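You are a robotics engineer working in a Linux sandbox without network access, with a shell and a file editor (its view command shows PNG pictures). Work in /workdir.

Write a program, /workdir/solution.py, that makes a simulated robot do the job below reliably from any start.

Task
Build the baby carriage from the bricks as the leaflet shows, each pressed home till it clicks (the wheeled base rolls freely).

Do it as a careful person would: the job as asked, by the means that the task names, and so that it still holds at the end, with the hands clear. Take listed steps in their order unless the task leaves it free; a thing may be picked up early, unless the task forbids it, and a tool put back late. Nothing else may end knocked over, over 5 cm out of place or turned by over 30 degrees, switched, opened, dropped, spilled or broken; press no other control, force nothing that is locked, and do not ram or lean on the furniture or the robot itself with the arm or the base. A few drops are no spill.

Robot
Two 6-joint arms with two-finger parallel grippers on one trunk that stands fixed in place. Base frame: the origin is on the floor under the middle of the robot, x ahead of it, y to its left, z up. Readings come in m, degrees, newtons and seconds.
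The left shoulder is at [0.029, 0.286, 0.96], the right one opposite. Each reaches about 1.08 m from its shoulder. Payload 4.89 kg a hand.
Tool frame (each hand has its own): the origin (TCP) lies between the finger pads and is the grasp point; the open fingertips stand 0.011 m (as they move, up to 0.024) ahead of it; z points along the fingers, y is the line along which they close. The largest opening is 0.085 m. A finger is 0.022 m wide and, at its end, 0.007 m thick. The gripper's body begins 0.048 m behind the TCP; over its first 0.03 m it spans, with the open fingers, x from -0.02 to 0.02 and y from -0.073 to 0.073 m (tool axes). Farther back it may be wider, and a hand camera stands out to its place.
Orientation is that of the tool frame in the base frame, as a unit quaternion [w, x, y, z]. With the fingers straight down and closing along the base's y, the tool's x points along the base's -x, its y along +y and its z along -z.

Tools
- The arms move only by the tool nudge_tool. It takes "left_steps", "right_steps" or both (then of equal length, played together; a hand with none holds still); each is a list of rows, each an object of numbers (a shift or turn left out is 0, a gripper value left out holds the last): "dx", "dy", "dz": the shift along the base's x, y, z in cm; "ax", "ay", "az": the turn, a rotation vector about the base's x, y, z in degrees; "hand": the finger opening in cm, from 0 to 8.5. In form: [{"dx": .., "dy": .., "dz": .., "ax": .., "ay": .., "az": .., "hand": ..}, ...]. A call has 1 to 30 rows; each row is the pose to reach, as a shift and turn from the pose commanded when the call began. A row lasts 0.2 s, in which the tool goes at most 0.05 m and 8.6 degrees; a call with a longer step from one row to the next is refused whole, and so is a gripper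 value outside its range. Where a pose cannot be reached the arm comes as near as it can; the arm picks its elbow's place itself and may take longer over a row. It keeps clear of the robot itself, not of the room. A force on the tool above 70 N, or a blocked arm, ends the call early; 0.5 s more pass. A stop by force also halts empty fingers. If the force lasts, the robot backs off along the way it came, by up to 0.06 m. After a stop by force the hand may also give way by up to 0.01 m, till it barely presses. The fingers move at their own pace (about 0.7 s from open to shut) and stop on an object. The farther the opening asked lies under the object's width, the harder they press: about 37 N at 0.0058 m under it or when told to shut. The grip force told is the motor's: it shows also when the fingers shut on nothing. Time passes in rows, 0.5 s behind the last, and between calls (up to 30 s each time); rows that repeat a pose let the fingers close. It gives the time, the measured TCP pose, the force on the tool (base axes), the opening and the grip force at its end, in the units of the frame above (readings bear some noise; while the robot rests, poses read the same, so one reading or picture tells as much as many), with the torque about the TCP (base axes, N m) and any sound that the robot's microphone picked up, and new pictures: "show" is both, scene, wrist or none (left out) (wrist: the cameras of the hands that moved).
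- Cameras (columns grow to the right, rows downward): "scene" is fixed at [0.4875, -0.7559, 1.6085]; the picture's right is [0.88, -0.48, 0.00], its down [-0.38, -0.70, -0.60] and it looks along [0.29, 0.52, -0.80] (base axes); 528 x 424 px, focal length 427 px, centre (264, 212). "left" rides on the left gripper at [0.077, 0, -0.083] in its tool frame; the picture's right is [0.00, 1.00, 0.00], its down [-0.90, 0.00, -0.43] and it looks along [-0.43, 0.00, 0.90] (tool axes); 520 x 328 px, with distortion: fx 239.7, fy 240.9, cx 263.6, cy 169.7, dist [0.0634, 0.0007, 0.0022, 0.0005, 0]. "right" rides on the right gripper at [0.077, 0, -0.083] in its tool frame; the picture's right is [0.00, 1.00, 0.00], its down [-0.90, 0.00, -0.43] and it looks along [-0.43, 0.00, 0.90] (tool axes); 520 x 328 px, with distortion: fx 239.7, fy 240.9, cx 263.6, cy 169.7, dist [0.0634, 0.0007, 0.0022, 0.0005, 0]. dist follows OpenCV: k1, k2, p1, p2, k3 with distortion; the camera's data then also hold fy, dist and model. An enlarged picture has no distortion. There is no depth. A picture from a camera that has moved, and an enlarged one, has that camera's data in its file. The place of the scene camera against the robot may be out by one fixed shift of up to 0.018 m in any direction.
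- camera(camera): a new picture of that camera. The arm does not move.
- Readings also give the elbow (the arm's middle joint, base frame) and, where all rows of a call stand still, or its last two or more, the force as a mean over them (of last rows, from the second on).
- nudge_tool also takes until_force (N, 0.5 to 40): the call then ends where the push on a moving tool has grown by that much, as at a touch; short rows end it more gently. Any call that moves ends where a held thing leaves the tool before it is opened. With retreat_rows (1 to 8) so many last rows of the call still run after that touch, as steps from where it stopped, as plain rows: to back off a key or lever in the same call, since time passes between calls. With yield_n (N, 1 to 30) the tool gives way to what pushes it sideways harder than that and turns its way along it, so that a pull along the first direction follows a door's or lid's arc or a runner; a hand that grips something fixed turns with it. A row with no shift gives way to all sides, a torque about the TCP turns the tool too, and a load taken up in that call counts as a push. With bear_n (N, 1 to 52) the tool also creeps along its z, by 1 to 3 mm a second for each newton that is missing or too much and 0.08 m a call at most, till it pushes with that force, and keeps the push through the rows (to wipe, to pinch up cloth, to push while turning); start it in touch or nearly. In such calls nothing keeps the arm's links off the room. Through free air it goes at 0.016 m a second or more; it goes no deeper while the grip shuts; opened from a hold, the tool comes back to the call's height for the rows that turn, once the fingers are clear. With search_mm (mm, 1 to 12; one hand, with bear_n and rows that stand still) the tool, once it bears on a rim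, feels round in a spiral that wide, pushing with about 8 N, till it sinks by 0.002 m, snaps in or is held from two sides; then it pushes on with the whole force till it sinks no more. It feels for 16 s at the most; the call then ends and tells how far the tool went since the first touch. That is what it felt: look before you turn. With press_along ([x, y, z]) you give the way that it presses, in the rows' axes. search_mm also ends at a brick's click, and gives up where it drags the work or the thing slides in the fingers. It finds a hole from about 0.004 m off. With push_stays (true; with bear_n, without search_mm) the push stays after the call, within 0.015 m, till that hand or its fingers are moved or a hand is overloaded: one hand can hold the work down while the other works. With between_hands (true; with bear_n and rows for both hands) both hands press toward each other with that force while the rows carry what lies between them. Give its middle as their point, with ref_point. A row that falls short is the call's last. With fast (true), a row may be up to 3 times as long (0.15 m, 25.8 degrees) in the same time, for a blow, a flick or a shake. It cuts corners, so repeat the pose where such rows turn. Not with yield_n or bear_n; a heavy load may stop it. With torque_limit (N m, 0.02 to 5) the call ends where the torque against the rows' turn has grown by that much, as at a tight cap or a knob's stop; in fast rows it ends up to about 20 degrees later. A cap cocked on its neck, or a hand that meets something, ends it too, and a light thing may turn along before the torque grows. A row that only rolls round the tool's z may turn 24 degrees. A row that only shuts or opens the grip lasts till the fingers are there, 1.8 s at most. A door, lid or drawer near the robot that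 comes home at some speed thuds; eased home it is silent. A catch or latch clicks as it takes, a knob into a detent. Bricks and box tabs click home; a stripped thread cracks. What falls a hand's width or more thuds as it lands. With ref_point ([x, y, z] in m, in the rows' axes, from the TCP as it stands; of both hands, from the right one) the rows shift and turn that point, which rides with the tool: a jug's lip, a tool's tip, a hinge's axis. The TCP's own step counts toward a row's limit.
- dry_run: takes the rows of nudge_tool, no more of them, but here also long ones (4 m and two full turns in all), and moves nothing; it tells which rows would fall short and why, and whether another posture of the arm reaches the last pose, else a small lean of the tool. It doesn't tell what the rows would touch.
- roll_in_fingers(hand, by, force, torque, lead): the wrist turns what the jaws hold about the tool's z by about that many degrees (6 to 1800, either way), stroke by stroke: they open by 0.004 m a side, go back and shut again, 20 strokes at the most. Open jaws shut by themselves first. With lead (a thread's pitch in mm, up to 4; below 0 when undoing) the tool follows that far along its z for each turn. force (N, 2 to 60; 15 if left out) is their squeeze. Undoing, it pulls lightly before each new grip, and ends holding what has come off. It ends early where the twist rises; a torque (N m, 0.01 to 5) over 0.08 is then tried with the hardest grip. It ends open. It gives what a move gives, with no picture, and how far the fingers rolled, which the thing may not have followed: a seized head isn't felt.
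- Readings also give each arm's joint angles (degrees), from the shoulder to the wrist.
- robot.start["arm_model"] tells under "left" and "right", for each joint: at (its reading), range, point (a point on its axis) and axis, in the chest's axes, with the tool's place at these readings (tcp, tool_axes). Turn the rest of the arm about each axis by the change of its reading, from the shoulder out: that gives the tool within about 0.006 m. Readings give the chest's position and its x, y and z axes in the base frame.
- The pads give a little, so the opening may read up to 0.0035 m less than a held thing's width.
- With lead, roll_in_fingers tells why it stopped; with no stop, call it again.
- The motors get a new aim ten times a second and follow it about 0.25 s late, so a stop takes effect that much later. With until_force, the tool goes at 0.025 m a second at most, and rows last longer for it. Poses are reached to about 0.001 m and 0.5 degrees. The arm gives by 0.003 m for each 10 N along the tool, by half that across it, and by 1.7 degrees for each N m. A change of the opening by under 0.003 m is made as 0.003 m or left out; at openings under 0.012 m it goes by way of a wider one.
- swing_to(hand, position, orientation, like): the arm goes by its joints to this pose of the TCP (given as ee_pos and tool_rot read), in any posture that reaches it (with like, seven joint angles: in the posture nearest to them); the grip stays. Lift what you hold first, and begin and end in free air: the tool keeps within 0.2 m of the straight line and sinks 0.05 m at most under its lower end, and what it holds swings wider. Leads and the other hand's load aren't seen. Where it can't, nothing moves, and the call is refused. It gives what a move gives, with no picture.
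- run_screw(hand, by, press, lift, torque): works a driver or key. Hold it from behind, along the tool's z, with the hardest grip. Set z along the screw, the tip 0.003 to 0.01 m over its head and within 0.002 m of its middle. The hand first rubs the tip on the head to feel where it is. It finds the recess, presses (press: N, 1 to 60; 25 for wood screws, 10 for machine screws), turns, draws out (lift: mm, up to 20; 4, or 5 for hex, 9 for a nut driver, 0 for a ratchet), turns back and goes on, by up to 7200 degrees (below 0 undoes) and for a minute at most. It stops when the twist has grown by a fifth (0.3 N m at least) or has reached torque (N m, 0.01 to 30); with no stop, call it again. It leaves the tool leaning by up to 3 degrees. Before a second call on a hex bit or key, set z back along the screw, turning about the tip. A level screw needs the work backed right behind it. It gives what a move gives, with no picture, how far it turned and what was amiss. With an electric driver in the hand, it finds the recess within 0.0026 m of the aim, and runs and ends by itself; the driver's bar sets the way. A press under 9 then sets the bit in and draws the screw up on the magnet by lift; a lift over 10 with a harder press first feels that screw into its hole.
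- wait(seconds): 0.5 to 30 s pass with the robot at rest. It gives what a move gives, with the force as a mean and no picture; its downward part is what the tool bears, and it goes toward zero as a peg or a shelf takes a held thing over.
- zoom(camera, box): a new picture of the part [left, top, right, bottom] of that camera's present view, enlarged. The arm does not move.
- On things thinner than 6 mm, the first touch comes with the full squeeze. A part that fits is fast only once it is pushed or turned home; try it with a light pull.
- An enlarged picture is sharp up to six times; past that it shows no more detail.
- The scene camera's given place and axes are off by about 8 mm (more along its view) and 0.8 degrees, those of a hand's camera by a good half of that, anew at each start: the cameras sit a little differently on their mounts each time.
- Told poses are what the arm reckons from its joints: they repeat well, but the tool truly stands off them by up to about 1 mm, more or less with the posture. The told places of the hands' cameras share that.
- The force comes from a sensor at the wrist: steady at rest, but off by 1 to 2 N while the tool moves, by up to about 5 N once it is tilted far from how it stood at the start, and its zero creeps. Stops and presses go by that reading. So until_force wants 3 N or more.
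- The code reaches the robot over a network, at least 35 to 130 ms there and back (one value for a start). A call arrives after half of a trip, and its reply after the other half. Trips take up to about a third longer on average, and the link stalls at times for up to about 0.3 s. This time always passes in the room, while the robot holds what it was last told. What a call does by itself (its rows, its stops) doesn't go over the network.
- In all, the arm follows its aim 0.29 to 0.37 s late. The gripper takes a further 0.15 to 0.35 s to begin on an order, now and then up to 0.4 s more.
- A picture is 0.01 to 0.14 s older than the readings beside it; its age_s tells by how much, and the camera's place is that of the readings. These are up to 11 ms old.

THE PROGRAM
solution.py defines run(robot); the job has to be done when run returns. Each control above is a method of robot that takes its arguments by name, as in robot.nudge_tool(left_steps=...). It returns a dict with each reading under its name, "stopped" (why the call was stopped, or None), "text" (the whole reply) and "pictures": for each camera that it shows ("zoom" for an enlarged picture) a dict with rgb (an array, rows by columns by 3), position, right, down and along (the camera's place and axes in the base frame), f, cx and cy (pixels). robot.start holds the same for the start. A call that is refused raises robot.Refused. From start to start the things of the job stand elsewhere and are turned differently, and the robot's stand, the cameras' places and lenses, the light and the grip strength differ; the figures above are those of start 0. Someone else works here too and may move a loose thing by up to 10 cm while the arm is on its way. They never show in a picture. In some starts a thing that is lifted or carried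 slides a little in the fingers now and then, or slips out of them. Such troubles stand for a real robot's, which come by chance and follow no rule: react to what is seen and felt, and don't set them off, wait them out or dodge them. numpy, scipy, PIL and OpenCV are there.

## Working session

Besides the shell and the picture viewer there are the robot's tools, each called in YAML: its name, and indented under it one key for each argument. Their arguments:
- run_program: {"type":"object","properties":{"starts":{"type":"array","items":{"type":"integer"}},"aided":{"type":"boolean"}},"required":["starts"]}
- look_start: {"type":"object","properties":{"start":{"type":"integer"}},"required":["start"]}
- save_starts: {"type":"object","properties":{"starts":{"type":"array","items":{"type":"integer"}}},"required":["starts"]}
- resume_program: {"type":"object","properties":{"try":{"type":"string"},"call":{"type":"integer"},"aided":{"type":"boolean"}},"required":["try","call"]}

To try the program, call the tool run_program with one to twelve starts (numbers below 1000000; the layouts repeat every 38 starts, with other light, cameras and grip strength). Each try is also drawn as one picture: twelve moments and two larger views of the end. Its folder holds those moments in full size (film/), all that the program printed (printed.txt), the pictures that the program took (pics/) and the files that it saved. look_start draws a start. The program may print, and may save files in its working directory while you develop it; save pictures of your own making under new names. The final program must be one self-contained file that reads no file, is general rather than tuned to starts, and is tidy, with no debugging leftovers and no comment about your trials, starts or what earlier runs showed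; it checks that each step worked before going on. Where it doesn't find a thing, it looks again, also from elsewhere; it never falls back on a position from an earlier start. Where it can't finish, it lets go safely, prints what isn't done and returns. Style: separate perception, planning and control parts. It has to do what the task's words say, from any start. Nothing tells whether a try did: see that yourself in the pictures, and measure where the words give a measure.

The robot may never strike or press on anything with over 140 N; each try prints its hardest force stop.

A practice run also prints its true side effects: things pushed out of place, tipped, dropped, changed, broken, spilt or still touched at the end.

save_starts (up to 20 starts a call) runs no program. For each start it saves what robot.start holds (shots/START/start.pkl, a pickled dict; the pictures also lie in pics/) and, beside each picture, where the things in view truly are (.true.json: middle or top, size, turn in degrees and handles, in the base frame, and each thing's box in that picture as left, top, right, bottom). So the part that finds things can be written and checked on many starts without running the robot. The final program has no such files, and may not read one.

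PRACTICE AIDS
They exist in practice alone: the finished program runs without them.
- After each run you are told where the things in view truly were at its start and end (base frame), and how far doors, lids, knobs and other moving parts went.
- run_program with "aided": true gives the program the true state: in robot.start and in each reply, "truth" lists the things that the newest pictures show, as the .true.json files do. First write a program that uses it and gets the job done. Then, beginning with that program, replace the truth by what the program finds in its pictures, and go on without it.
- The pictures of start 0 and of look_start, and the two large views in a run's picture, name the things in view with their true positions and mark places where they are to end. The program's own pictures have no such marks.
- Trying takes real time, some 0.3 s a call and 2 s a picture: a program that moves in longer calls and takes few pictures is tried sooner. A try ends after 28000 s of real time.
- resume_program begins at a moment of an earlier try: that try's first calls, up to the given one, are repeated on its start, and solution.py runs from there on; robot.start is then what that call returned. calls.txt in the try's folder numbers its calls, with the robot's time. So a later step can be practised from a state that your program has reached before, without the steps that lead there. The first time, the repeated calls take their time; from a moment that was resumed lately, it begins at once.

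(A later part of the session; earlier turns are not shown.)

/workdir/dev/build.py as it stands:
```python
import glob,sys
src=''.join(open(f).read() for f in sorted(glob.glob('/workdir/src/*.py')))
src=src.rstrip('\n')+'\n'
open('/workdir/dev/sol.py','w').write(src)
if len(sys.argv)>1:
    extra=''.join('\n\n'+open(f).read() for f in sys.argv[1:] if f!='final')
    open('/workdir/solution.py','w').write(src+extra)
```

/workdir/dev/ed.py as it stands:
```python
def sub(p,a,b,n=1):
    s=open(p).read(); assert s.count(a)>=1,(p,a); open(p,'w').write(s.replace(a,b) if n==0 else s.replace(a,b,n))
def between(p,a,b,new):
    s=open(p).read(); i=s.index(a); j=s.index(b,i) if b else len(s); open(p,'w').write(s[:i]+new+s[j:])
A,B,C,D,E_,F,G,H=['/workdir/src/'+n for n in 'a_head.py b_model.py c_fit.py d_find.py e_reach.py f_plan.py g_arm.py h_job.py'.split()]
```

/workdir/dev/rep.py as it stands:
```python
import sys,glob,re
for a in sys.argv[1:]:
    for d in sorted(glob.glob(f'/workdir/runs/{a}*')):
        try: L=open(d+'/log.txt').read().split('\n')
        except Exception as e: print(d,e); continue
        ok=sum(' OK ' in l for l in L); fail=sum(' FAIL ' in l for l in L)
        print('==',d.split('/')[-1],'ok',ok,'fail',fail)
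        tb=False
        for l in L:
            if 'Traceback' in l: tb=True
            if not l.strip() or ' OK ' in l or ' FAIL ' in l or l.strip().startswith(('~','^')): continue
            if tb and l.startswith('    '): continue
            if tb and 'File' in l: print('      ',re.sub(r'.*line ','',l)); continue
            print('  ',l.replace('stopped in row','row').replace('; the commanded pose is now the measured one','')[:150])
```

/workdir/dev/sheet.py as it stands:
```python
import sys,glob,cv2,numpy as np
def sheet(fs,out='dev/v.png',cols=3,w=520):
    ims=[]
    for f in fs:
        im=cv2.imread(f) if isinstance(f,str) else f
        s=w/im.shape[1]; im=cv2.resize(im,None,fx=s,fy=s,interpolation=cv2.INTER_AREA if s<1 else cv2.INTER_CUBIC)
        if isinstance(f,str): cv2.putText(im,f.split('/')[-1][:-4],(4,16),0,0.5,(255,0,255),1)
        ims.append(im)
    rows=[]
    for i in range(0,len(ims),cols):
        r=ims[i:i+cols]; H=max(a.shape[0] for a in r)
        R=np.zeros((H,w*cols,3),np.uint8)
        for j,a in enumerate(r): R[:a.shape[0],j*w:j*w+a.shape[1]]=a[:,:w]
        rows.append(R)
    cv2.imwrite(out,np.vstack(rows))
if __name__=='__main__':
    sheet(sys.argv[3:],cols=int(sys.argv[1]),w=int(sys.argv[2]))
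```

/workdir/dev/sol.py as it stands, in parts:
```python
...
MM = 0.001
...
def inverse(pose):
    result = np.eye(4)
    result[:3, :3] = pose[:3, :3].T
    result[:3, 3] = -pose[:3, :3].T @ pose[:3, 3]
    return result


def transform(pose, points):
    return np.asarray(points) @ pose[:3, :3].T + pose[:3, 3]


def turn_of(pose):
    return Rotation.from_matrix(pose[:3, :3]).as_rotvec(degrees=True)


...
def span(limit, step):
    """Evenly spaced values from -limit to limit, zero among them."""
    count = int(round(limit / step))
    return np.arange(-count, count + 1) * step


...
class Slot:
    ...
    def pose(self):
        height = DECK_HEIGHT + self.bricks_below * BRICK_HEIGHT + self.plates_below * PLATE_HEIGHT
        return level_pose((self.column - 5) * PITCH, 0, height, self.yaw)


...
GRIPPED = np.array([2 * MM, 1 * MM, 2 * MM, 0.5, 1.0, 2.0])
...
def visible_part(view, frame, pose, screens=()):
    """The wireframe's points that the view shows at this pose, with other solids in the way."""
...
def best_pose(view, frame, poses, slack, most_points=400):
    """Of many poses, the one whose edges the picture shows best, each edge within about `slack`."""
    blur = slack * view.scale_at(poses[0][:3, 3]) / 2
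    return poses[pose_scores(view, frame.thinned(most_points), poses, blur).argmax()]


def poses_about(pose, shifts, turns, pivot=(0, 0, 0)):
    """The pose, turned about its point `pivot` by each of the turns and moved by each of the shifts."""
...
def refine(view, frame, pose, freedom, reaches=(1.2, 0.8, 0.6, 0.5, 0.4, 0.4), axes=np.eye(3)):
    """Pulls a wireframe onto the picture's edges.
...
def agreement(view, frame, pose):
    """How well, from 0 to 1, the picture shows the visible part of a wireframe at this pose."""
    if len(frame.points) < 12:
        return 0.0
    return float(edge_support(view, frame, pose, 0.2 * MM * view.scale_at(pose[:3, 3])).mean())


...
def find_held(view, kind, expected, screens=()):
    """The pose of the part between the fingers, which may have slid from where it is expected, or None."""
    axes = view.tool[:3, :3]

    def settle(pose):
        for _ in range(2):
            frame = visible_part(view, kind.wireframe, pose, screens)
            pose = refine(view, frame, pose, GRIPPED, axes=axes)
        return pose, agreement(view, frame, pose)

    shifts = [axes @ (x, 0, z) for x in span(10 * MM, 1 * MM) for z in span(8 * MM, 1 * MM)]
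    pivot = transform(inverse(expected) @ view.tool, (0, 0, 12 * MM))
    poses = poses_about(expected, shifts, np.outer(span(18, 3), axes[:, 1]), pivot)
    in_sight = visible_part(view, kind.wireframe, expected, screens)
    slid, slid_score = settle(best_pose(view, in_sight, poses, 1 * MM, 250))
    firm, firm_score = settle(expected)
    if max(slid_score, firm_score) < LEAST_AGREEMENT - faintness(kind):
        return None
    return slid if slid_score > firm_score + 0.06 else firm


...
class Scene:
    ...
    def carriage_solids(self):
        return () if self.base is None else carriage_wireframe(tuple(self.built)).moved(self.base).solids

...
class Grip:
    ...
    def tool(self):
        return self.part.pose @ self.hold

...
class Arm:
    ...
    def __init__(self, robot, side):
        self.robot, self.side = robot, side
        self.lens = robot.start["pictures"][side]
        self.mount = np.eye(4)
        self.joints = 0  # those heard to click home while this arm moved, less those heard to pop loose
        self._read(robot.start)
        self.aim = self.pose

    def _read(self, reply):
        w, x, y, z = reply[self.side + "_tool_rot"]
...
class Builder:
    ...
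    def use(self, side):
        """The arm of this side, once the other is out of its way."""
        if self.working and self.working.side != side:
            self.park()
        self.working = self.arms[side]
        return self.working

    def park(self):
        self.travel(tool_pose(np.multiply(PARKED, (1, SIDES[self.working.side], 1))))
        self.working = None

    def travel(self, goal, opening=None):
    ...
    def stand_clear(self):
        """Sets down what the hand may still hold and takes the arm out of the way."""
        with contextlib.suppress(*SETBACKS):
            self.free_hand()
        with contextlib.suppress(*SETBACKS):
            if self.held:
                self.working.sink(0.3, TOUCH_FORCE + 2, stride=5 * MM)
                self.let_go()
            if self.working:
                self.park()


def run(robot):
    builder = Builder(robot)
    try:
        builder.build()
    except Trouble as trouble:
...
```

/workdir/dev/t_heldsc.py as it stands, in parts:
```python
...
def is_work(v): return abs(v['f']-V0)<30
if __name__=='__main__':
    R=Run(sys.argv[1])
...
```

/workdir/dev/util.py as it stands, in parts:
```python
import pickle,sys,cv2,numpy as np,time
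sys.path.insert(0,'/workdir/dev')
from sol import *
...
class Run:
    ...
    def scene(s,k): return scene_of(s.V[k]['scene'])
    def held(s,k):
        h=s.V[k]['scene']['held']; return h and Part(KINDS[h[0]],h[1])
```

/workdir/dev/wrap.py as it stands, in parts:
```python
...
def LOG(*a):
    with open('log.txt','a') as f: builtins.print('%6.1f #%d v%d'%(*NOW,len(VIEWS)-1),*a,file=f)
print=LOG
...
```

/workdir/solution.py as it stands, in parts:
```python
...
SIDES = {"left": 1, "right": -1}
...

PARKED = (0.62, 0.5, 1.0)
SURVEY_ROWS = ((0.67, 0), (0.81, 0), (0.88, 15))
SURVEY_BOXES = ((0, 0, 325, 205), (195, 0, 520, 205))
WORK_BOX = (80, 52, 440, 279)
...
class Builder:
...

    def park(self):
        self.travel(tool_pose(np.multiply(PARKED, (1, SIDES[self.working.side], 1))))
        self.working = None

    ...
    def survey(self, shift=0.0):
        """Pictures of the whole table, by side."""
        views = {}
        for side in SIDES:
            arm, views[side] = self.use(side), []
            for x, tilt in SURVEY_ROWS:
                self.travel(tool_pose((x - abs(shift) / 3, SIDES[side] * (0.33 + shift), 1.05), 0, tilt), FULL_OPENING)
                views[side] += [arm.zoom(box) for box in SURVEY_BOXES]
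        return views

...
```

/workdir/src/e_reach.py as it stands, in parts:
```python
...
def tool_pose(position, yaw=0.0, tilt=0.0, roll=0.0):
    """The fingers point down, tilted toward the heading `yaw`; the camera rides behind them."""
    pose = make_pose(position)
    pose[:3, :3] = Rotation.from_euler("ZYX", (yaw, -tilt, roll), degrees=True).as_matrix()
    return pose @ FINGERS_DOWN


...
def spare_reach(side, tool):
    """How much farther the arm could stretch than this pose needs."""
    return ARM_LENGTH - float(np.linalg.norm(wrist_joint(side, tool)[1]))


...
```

```bash
cd /workdir && nproc && cat > dev/t_held3.py <<'EOF'
import sys,os; os.environ['OMP_NUM_THREADS']='1'; os.environ['OPENBLAS_NUM_THREADS']='1'
sys.path.insert(0,'/workdir/dev')
from util import *
from multiprocessing import Pool
cv2.setNumThreads(1)
def scores(view,kind,expected,screens):
    axes=view.tool[:3,:3]
    def settle(pose):
        for _ in range(2):
            frame=visible_part(view,kind.wireframe,pose,screens); pose=refine(view,frame,pose,GRIPPED,axes=axes)
        return pose,agreement(view,frame,pose)
    pivot=transform(inverse(expected)@view.tool,(0,0,12*MM))
    ins=visible_part(view,kind.wireframe,expected,screens)
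    out=[settle(expected)]
    for ys in ((0,),span(2*MM,1*MM)):
        t=time.process_time()
        shifts=[axes@(x,y,z) for x in span(10*MM,1*MM) for y in ys for z in span(8*MM,1*MM)]
        poses=poses_about(expected,shifts,np.outer(span(18,3),axes[:,1]),pivot)
        out.append(settle(best_pose(view,ins,poses,1*MM,250)))
    return out,time.process_time()-t
def one(d):
    try: R=Run(d)
    except Exception: return []
    res=[]
    for k,v in enumerate(R.V):
        h=R.held(k)
        if not h or not 335<v['f']<365: continue
        view=R.view(k); sc=R.scene(k); e=view.tool@h.pose
        out,t=scores(view,h.kind,e,sc.carriage_solids())
        res.append((d,k,v['call'],v['side'][0],h.kind.name,[s for _,s in out],[np.r_[((inverse(view.tool)@p)[:3,3]-h.pose[:3,3])*1000,view.tool[:3,:3].T@turn_of(p@inverse(e))] for p,_ in out],t))
    return res
if __name__=='__main__':
    ds=[os.path.basename(d) for a in sys.argv[1:] for d in sorted(glob.glob(f'/workdir/runs/{a}*'))]
    with Pool(os.cpu_count()) as p: res=sum(p.map(one,ds,1),[])
    pickle.dump(res,open('/workdir/dev/held3.pkl','wb')); print(len(res),np.mean([r[-1] for r in res]))
EOF
time python3 dev/t_held3.py 041 039 035 034 033
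```

```text
2
1235 0.4794453201449394
real	6m53.173s
user	12m3.064s
sys	1m28.723s
```

```bash
cd /workdir && python3 - <<'EOF'
import pickle,numpy as np
np.set_printoptions(precision=1,suppress=True,linewidth=200)
res=pickle.load(open('dev/held3.pkl','rb'))
def pick(s,p,i): return (s[i],p[i]) if s[i]>s[0]+0.06 else (s[0],p[0])
old=np.array([pick(r[5],r[6],1)[0] for r in res]); new=np.array([pick(r[5],r[6],2)[0] for r in res])
print('old<.5',(old<.5).sum(),'new<.5',(new<.5).sum(),'old<.6',(old<.6).sum(),'new<.6',(new<.6).sum())
for r,o,n in zip(res,old,new):
    if abs(o-n)>0.03 or n<0.56: print(r[:5],'%.2f %.2f %.2f'%tuple(r[5]),pick(r[5],r[6],1)[1],pick(r[5],r[6],2)[1])
ys=np.array([pick(r[5],r[6],2)[1][1] for r in res]); print(np.percentile(abs(ys),[50,90,99,100]))
EOF
```

```text
old<.5 7 new<.5 0 old<.6 21 new<.6 13
('041_start140', 102, 528, 'l', 'green 2x3 slope') 0.35 0.34 0.71 [-1.9 -0.2  1.  -0.  -0.5 -0.4] [-1.2  1.6  0.2  0.  -0.  -0.2]
('041_start140', 106, 547, 'l', 'green 2x3 slope') 0.37 0.37 0.76 [-1.9 -0.2  1.3 -0.  -0.4 -0.4] [-1.4  1.6  0.7 -0.1  0.1 -0.2]
('039_start127', 108, 548, 'r', 'green 2x2 slope') 0.31 0.43 0.51 [-1.2  0.9 -1.1 -0.  -2.8 -0.8] [-2.4  1.   0.5 -0.1 -2.7 -0.3]
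('039_start127', 109, 550, 'r', 'green 2x2 slope') 0.53 0.52 0.53 [-0.6  0.2  0.5 -0.   0.8 -0.2] [-0.6  0.2  0.5 -0.   0.8 -0.2]
('039_start130', 117, 574, 'l', 'black 2x4 brick') 0.54 0.54 0.54 [ 0.2 -0.1 -0.1  0.  -0.   0. ] [ 0.2 -0.1 -0.1  0.  -0.   0. ]
('039_start137', 44, 161, 'l', 'red 2x2 brick') 0.52 0.52 0.82 [-1.3 -0.2  0.4  0.   0.5 -1.1] [-1.2  1.6  0.2  0.1 -0.  -1.2]
('039_start137', 45, 164, 'l', 'red 2x2 brick') 0.48 0.43 0.79 [0.5 0.  0.2 0.  0.5 0.1] [ 0.8  1.8 -0.5  0.1 -0.4 -0.2]
('039_start137', 97, 472, 'l', 'green 2x3 brick') 0.39 0.38 0.83 [-0.8 -0.3 -0.1  0.1  0.4 -0. ] [-0.7  1.6 -0.4  0.  -0.5 -0.1]
('035_start106', 147, 627, 'l', 'black 2x4 brick') 0.14 0.45 0.77 [-1.9  0.1  9.2  0.1 -1.9  0.3] [ 0.5  1.5  5.4  0.  -0.4 -0.6]
('035_start106', 148, 629, 'l', 'black 2x4 brick') 0.20 0.48 0.73 [-1.4  0.8  8.1  0.  -2.3 -0.6] [ 0.2  1.6  4.3  0.1 -0.9 -0.5]
('035_start106', 151, 646, 'l', 'black 2x4 brick') 0.34 0.52 0.77 [-0.8  1.1  2.4  0.  -3.3  0.2] [ 0.2  1.7  0.8  0.2 -0.  -0.8]
('034_start10', 110, 525, 'l', 'black 2x4 brick') 0.54 0.54 0.54 [-0.5  0.8 -0.  -0.   0.  -0.1] [-0.5  0.8 -0.  -0.   0.  -0.1]
[0.2 0.8 1.5 1.8]
```

```bash
cd /workdir && cat > /tmp/e2.py <<'EOF'
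import sys; sys.path.insert(0,'/workdir/dev')
from ed import *
sub(D,'''    shifts = [axes @ (x, 0, z) for x in span(10 * MM, 1 * MM) for z in span(8 * MM, 1 * MM)]
''','''    shifts = [axes @ shift for shift in itertools.product(*(span(limit * MM, 1 * MM) for limit in (10, 2, 8)))]
''')
sub(G,'''        self.aim = self.pose

    def _read''','''        self.aim = self.home = self.pose

    def _read''')
sub(H,'''and takes the arm out of the way."""''','''and takes the arms back to where they began."""''')
sub(H,'''            if self.working:
                self.park()


def run''','''            if self.working:
                self.park()
            for arm in self.arms.values():
                self.working = arm
                self.travel(arm.home)


def run''')
EOF
python3 /tmp/e2.py && cat > dev/x_home.py <<'EOF'
def main(b):
    b.use('left'); b.park(); b.use('right'); b.travel(tool_pose((0.76,-0.05,0.92),60))
    for s,a in b.arms.items(): LOG(s,a.home[:3,3],spare_reach(s,a.home))
_sc=Builder.stand_clear
def _s2(self):
    _sc(self)
    for s,a in self.arms.items(): LOG('end',s,(a.pose-a.home)[:3,3]*1000,a.stopped)
Builder.stand_clear=_s2
EOF
python3 dev/build.py dev/wrap.py dev/x_home.py && python3 dev/lint.py && cat src/e_reach.py
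```

```text
unused run


# =============================================================================
# Planning: what the arms reach
# =============================================================================

SIDES = {"left": 1, "right": -1}
SHOULDER = np.array([0.06, 0.42, 0.96])
ARM_LENGTH = 0.817
ARM_OFFSET = 0.134
WRIST_LINK = 0.1
WRIST_TO_TOOL = 0.242
WRIST_TURN = 160.0
FINGERS_DOWN = make_pose(turn=(0, 180, 0))


def tool_pose(position, yaw=0.0, tilt=0.0, roll=0.0):
    """The fingers point down, tilted toward the heading `yaw`; the camera rides behind them."""
    pose = make_pose(position)
    pose[:3, :3] = Rotation.from_euler("ZYX", (yaw, -tilt, roll), degrees=True).as_matrix()
    return pose @ FINGERS_DOWN


def tool_angles(tool):
    """The yaw, tilt and roll of a tool pose."""
    return Rotation.from_matrix((tool @ FINGERS_DOWN)[:3, :3]).as_euler("ZYX", degrees=True) * (1, -1, 1)


def backed_off(tool, distance):
    return shifted(tool, -distance * tool[:3, 2])


def arm_plane(side, point):
    """For a wrist at this point: the heading of the arm's plane and the wrist's (out, up) in it."""
    way = point - SHOULDER * (1, SIDES[side], 1)
    out = np.sqrt(max(way[0] ** 2 + way[1] ** 2 - ARM_OFFSET ** 2, 1e-6))
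    yaw = np.degrees(np.arctan2(way[1], way[0]) + SIDES[side] * np.arctan2(ARM_OFFSET, out))
    return yaw, np.array([out, way[2]])


def wrist_joint(side, tool):
    """The heading of the arm's plane, and the (out, up) in it of the joint at the forearm's end."""
    yaw, wrist = arm_plane(side, backed_off(tool, WRIST_TO_TOOL)[:3, 3])
    link = np.array([-tool[2, 2], tool[:3, 2] @ heading(yaw)])
    return yaw, wrist - WRIST_LINK * link / np.linalg.norm(link)


def spare_reach(side, tool):
    """How much farther the arm could stretch than this pose needs."""
    return ARM_LENGTH - float(np.linalg.norm(wrist_joint(side, tool)[1]))


def nearer_side(point):
    return max(SIDES, key=lambda side: spare_reach(side, tool_pose(point)))


def wrist_turn(side, tool):
    """The angle of the arm's last joint."""
    link = np.cross(tool[:3, 2], heading(wrist_joint(side, tool)[0] + 90))
    return np.degrees(np.arctan2(-link @ tool[:3, 1], -link @ tool[:3, 0]))


def clears_forearm(side, tool):
    """Whether the hand leans so little toward its own forearm that it cannot meet it."""
    yaw, fingers = wrist_joint(side, tool)[0], tool[:3, 2]
    return fingers[2] < -0.45 and fingers @ heading(yaw + 90 * SIDES[side]) < 0.55


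def reaches(side, tool, margin=15 * MM):
    return spare_reach(side, tool) > margin and abs(wrist_turn(side, tool)) < WRIST_TURN and clears_forearm(side, tool)


def straightened(tool):
    """The pose with no more tilt than is safe while the hand turns."""
    yaw, tilt, roll = tool_angles(tool)
    return tool_pose(tool[:3, 3], yaw, np.clip(tilt, -33, 33), roll)


def arm_boxes(side, tool, opening):
    """The hand, and one box for the wrist and forearm, in the base frame."""
    yaw, joint = wrist_joint(side, tool)
    across = -SIDES[side] * ARM_OFFSET
    forearm = Box.between(np.array([joint[0] - 0.35, -0.4 * across, joint[1] - 0.06]),
                          np.array([joint[0] + 0.06, 1.4 * across, joint[1] + 0.06]))
    shoulder = level_pose(*SHOULDER * (1, SIDES[side], 1), yaw)
    return [box.moved(tool) for box in hand_boxes(opening)] + [forearm.moved(shoulder)]


def between(side, start, goal, stride, turn_stride=7.0):
    """Even steps from one tool pose to another, turning the way that the wrist allows."""
    angles = tool_angles(start)
    change = wrap(tool_angles(goal) - angles)
    change[0] += 360 * round((wrist_turn(side, goal) - wrist_turn(side, start) - change[0]) / 360)
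    shift = goal[:3, 3] - start[:3, 3]
    count = int(np.ceil(max(np.linalg.norm(shift) / stride, np.linalg.norm(change) / turn_stride, 1e-6)))
    return [tool_pose(start[:3, 3] + share * shift, *(angles + share * change))
            for share in np.arange(1, count + 1) / count]


def viewing_pose(point, yaw, tilt, distance):
    """The tool pose from which the camera has the point in the middle of its picture."""
    tool = tool_pose((0, 0, 0), yaw, tilt)
    return shifted(tool, point - transform(tool, CAMERA_PLACE + distance * CLEAR_SIGHT))
```

run_program:
  starts: [3,19]
  aided: true

```text
start 3: the program ran to its end; ended at 15 s after 5 calls; force stops 0; side effects: none; picture: runs/042_start3/film.png
truly, at the start (base frame, m): grey wheeled base middle [0.852, -0.13, 0.758], turned -91.0 degrees; red two-by-two brick middle [0.922, -0.262, 0.752], turned -147.0 degrees; red two-by-two brick middle [0.798, 0.002, 0.752], turned 12.0 degrees; orange round brick middle [0.778, 0.341, 0.752], turned -165.0 degrees; white two-by-six building plate middle [0.795, -0.361, 0.745], turned -45.0 degrees; blue two-by-four brick middle [0.916, 0.361, 0.752], turned 131.0 degrees; blue two-by-four brick middle [0.956, 0.038, 0.752], turned 88.0 degrees; light blue two-by-two brick middle [0.682, 0.412, 0.752], turned -166.0 degrees; yellow two-by-four brick middle [0.841, 0.202, 0.752], turned 137.0 degrees; light blue two-by-two brick middle [0.711, 0.007, 0.752], turned -86.0 degrees; pink two-by-two building plate middle [0.959, 0.189, 0.745], turned -66.0 degrees; red two-by-two brick middle [0.879, 0.493, 0.752], turned 102.0 degrees; light green two-by-four brick middle [0.648, 0.062, 0.752], turned -97.0 degrees; red two-by-two brick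 middle [0.758, -0.128, 0.752], turned 61.0 degrees; light green two-by-three brick middle [0.76, 0.25, 0.752], turned -164.0 degrees; light green two-by-two sloped brick middle [0.694, -0.363, 0.752], turned 38.0 degrees
truly, at the end (base frame, m): grey wheeled base middle [0.852, -0.13, 0.758], turned -91.0 degrees; red two-by-two brick middle [0.922, -0.262, 0.752], turned -147.0 degrees; red two-by-two brick middle [0.798, 0.002, 0.752], turned 12.0 degrees; orange round brick middle [0.778, 0.341, 0.752], turned -165.0 degrees; white two-by-six building plate middle [0.795, -0.361, 0.745], turned -45.0 degrees; blue two-by-four brick middle [0.916, 0.361, 0.752], turned 131.0 degrees; blue two-by-four brick middle [0.956, 0.038, 0.752], turned 88.0 degrees; light blue two-by-two brick middle [0.682, 0.412, 0.752], turned -166.0 degrees; yellow two-by-four brick middle [0.841, 0.202, 0.752], turned 137.0 degrees; light blue two-by-two brick middle [0.711, 0.007, 0.752], turned -86.0 degrees; pink two-by-two building plate middle [0.959, 0.189, 0.745], turned -66.0 degrees; red two-by-two brick middle [0.879, 0.493, 0.752], turned 102.0 degrees; light green two-by-four brick middle [0.648, 0.062, 0.752], turned -97.0 degrees; red two-by-two brick middle [0.758, -0.128, 0.752], turned 61.0 degrees; light green two-by-three brick middle [0.76, 0.25, 0.752], turned -164.0 degrees; light green two-by-two sloped brick middle [0.694, -0.363, 0.752], turned 38.0 degrees

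start 19: the program ran to its end; ended at 14 s after 5 calls; force stops 0; side effects: none; picture: runs/042_start19/film.png
truly, at the start (base frame, m): grey wheeled base middle [0.706, -0.03, 0.758], turned 106.0 degrees; red two-by-two brick middle [0.945, -0.213, 0.752], turned 23.0 degrees; red two-by-two brick middle [0.638, -0.157, 0.752], turned -53.0 degrees; orange round brick middle [0.814, 0.014, 0.752], turned 75.0 degrees; white two-by-six building plate middle [0.661, -0.557, 0.745], turned 114.0 degrees; blue two-by-four brick middle [0.827, 0.134, 0.752], turned -34.0 degrees; blue two-by-four brick middle [0.714, -0.199, 0.752], turned -91.0 degrees; light blue two-by-two brick middle [0.717, 0.341, 0.752], turned -44.0 degrees; yellow two-by-four brick middle [0.9, -0.138, 0.752], turned -39.0 degrees; light blue two-by-two brick middle [0.924, -0.303, 0.752], turned 58.0 degrees; pink two-by-two building plate middle [0.655, 0.115, 0.745], turned 59.0 degrees; red two-by-two brick middle [0.683, 0.198, 0.752], turned -86.0 degrees; light green two-by-four brick middle [0.826, 0.305, 0.752], turned -13.0 degrees; red two-by-two brick middle [0.841, -0.238, 0.752], turned -41.0 degrees; light green two-by-three brick middle [0.928, 0.091, 0.752], turned -57.0 degrees; light green two-by-two sloped brick middle [0.671, -0.308, 0.752], turned -91.0 degrees
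truly, at the end (base frame, m): grey wheeled base middle [0.706, -0.03, 0.758], turned 106.0 degrees; red two-by-two brick middle [0.945, -0.213, 0.752], turned 23.0 degrees; red two-by-two brick middle [0.638, -0.157, 0.752], turned -53.0 degrees; orange round brick middle [0.814, 0.014, 0.752], turned 75.0 degrees; white two-by-six building plate middle [0.661, -0.557, 0.745], turned 114.0 degrees; blue two-by-four brick middle [0.827, 0.134, 0.752], turned -34.0 degrees; blue two-by-four brick middle [0.714, -0.199, 0.752], turned -91.0 degrees; light blue two-by-two brick middle [0.717, 0.341, 0.752], turned -44.0 degrees; yellow two-by-four brick middle [0.9, -0.138, 0.752], turned -39.0 degrees; light blue two-by-two brick middle [0.924, -0.303, 0.752], turned 58.0 degrees; pink two-by-two building plate middle [0.655, 0.115, 0.745], turned 59.0 degrees; red two-by-two brick middle [0.683, 0.198, 0.752], turned -86.0 degrees; light green two-by-four brick middle [0.826, 0.305, 0.752], turned -13.0 degrees; red two-by-two brick middle [0.841, -0.238, 0.752], turned -41.0 degrees; light green two-by-three brick middle [0.928, 0.091, 0.752], turned -57.0 degrees; light green two-by-two sloped brick middle [0.671, -0.308, 0.752], turned -91.0 degrees
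```

```bash
cd /workdir && python3 dev/rep.py 042 && cut -c1-200 runs/042_start3/moves.txt && python3 - <<'EOF'
import pickle,glob,numpy as np
P=[]
for f in glob.glob('/workdir/shots/*/start.pkl'):
    s=pickle.load(open(f,'rb')); P.append(np.r_[s['left_ee_pos'],s['right_ee_pos'],s['left_tool_rot'],s['right_tool_rot']])
P=np.array(P); np.set_printoptions(precision=3,suppress=True,linewidth=200); print(len(P)); print(P.min(0)); print(P.max(0))
EOF
```

```text
== 042_start19 ok 0 fail 0
      5.3 #2 v-1 left [0.64 0.26 1.03] 0.23433897086385103
      5.3 #2 v-1 right [ 0.64 -0.28  1.06] 0.23232463884313737
     14.3 #5 v-1 end left [ 0.  -0.1 -0.1] None
     14.3 #5 v-1 end right [-0.5  0.5  0. ] None
     14.3 #5 v-1 built 0 joints 0 cpu 0 mem 102
== 042_start3 ok 0 fail 0
      6.4 #2 v-1 left [0.54 0.17 1.09] 0.25333083020483205
      6.4 #2 v-1 right [ 0.68 -0.39  1.08] 0.19330121975260417
     15.0 #5 v-1 end left [-0.3  0.   0.2] None
     15.0 #5 v-1 end right [-0.1 -0.5 -0.3] None
     15.0 #5 v-1 built 0 joints 0 cpu 0 mem 101
   3.0 #1 l 12 [ 8.45 33.4  -9.08  0.   -0.11 -0.23]  [0.6194, 0.5, 1.0004] F [0.5, -0.6, 0.2] w 0.0852 0.0 
   6.4 #2 r 13 [  7.91  34.09 -16.13   0.1    0.06  60.  ]  [0.7601, -0.0491, 0.9192] F [-0.3, -0.2, 0.3] w 0.0852 0.1 
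  10.3 #3 r 16 [-14. -45.   8.  -0.  -0. -60.]  [0.6198, -0.4997, 1.0] F [0.4, 1.1, 0.4] w 0.0852 0.0 
  13.4 #4 l 12 [ -8.45 -33.4    9.08  -0.     0.11   0.23]  [0.5352, 0.166, 1.091] F [0.0, -0.2, 0.0] w 0.0852 0.1 
  15.0 #5 r 5 [ 6.09 10.91  8.13 -0.11  0.   -0.  ]  [0.6808, -0.3914, 1.081] F [-0.1, 0.0, -0.4] w 0.0852 0.0 
38
[ 0.498  0.166  0.994  0.513 -0.43   0.994 -0.001 -0.002  1.    -0.001 -0.001 -0.001  1.    -0.001]
[ 0.691  0.48   1.102  0.703 -0.069  1.103  0.001  0.001  1.     0.     0.002  0.002  1.     0.001]
```

```bash
cd /workdir && cat > /tmp/e3.py <<'EOF'
import sys; sys.path.insert(0,'/workdir/dev')
from ed import *
sub(G,'self.aim = self.home = self.pose','self.aim = self.pose')
sub(H,'''and takes the arms back to where they began."""''','''and draws both arms back from the table."""''')
sub(H,'''PARKED = (0.62, 0.5, 1.0)
''','''PARKED = (0.62, 0.5, 1.0)
DRAWN_BACK = (0.52, 0.24, 1.08)
''')
sub(H,'''    def park(self):
        self.travel(tool_pose(np.multiply(PARKED, (1, SIDES[self.working.side], 1))))
''','''    def park(self, place=PARKED):
        self.travel(tool_pose(np.multiply(place, (1, SIDES[self.working.side], 1))))
''')
sub(H,'''            for arm in self.arms.values():
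                self.working = arm
                self.travel(arm.home)
''','''            for side in SIDES:
                self.use(side)
                self.park(DRAWN_BACK)
''')
EOF
python3 /tmp/e3.py && python3 dev/build.py final && python3 dev/lint.py && cp solution.py final_v3.py && diff final_v2.py solution.py; awk 'length>120' solution.py | wc -l
```

```text
unused run
936c936
<     shifts = [axes @ (x, 0, z) for x in span(10 * MM, 1 * MM) for z in span(8 * MM, 1 * MM)]
---
>     shifts = [axes @ shift for shift in itertools.product(*(span(limit * MM, 1 * MM) for limit in (10, 2, 8)))]
1991a1992
> DRAWN_BACK = (0.52, 0.24, 1.08)
2031,2032c2032,2033
<     def park(self):
<         self.travel(tool_pose(np.multiply(PARKED, (1, SIDES[self.working.side], 1))))
---
>     def park(self, place=PARKED):
>         self.travel(tool_pose(np.multiply(place, (1, SIDES[self.working.side], 1))))
2581c2582
<         """Sets down what the hand may still hold and takes the arm out of the way."""
---
>         """Sets down what the hand may still hold and draws both arms back from the table."""
2589a2591,2593
>             for side in SIDES:
>                 self.use(side)
>                 self.park(DRAWN_BACK)
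0
```

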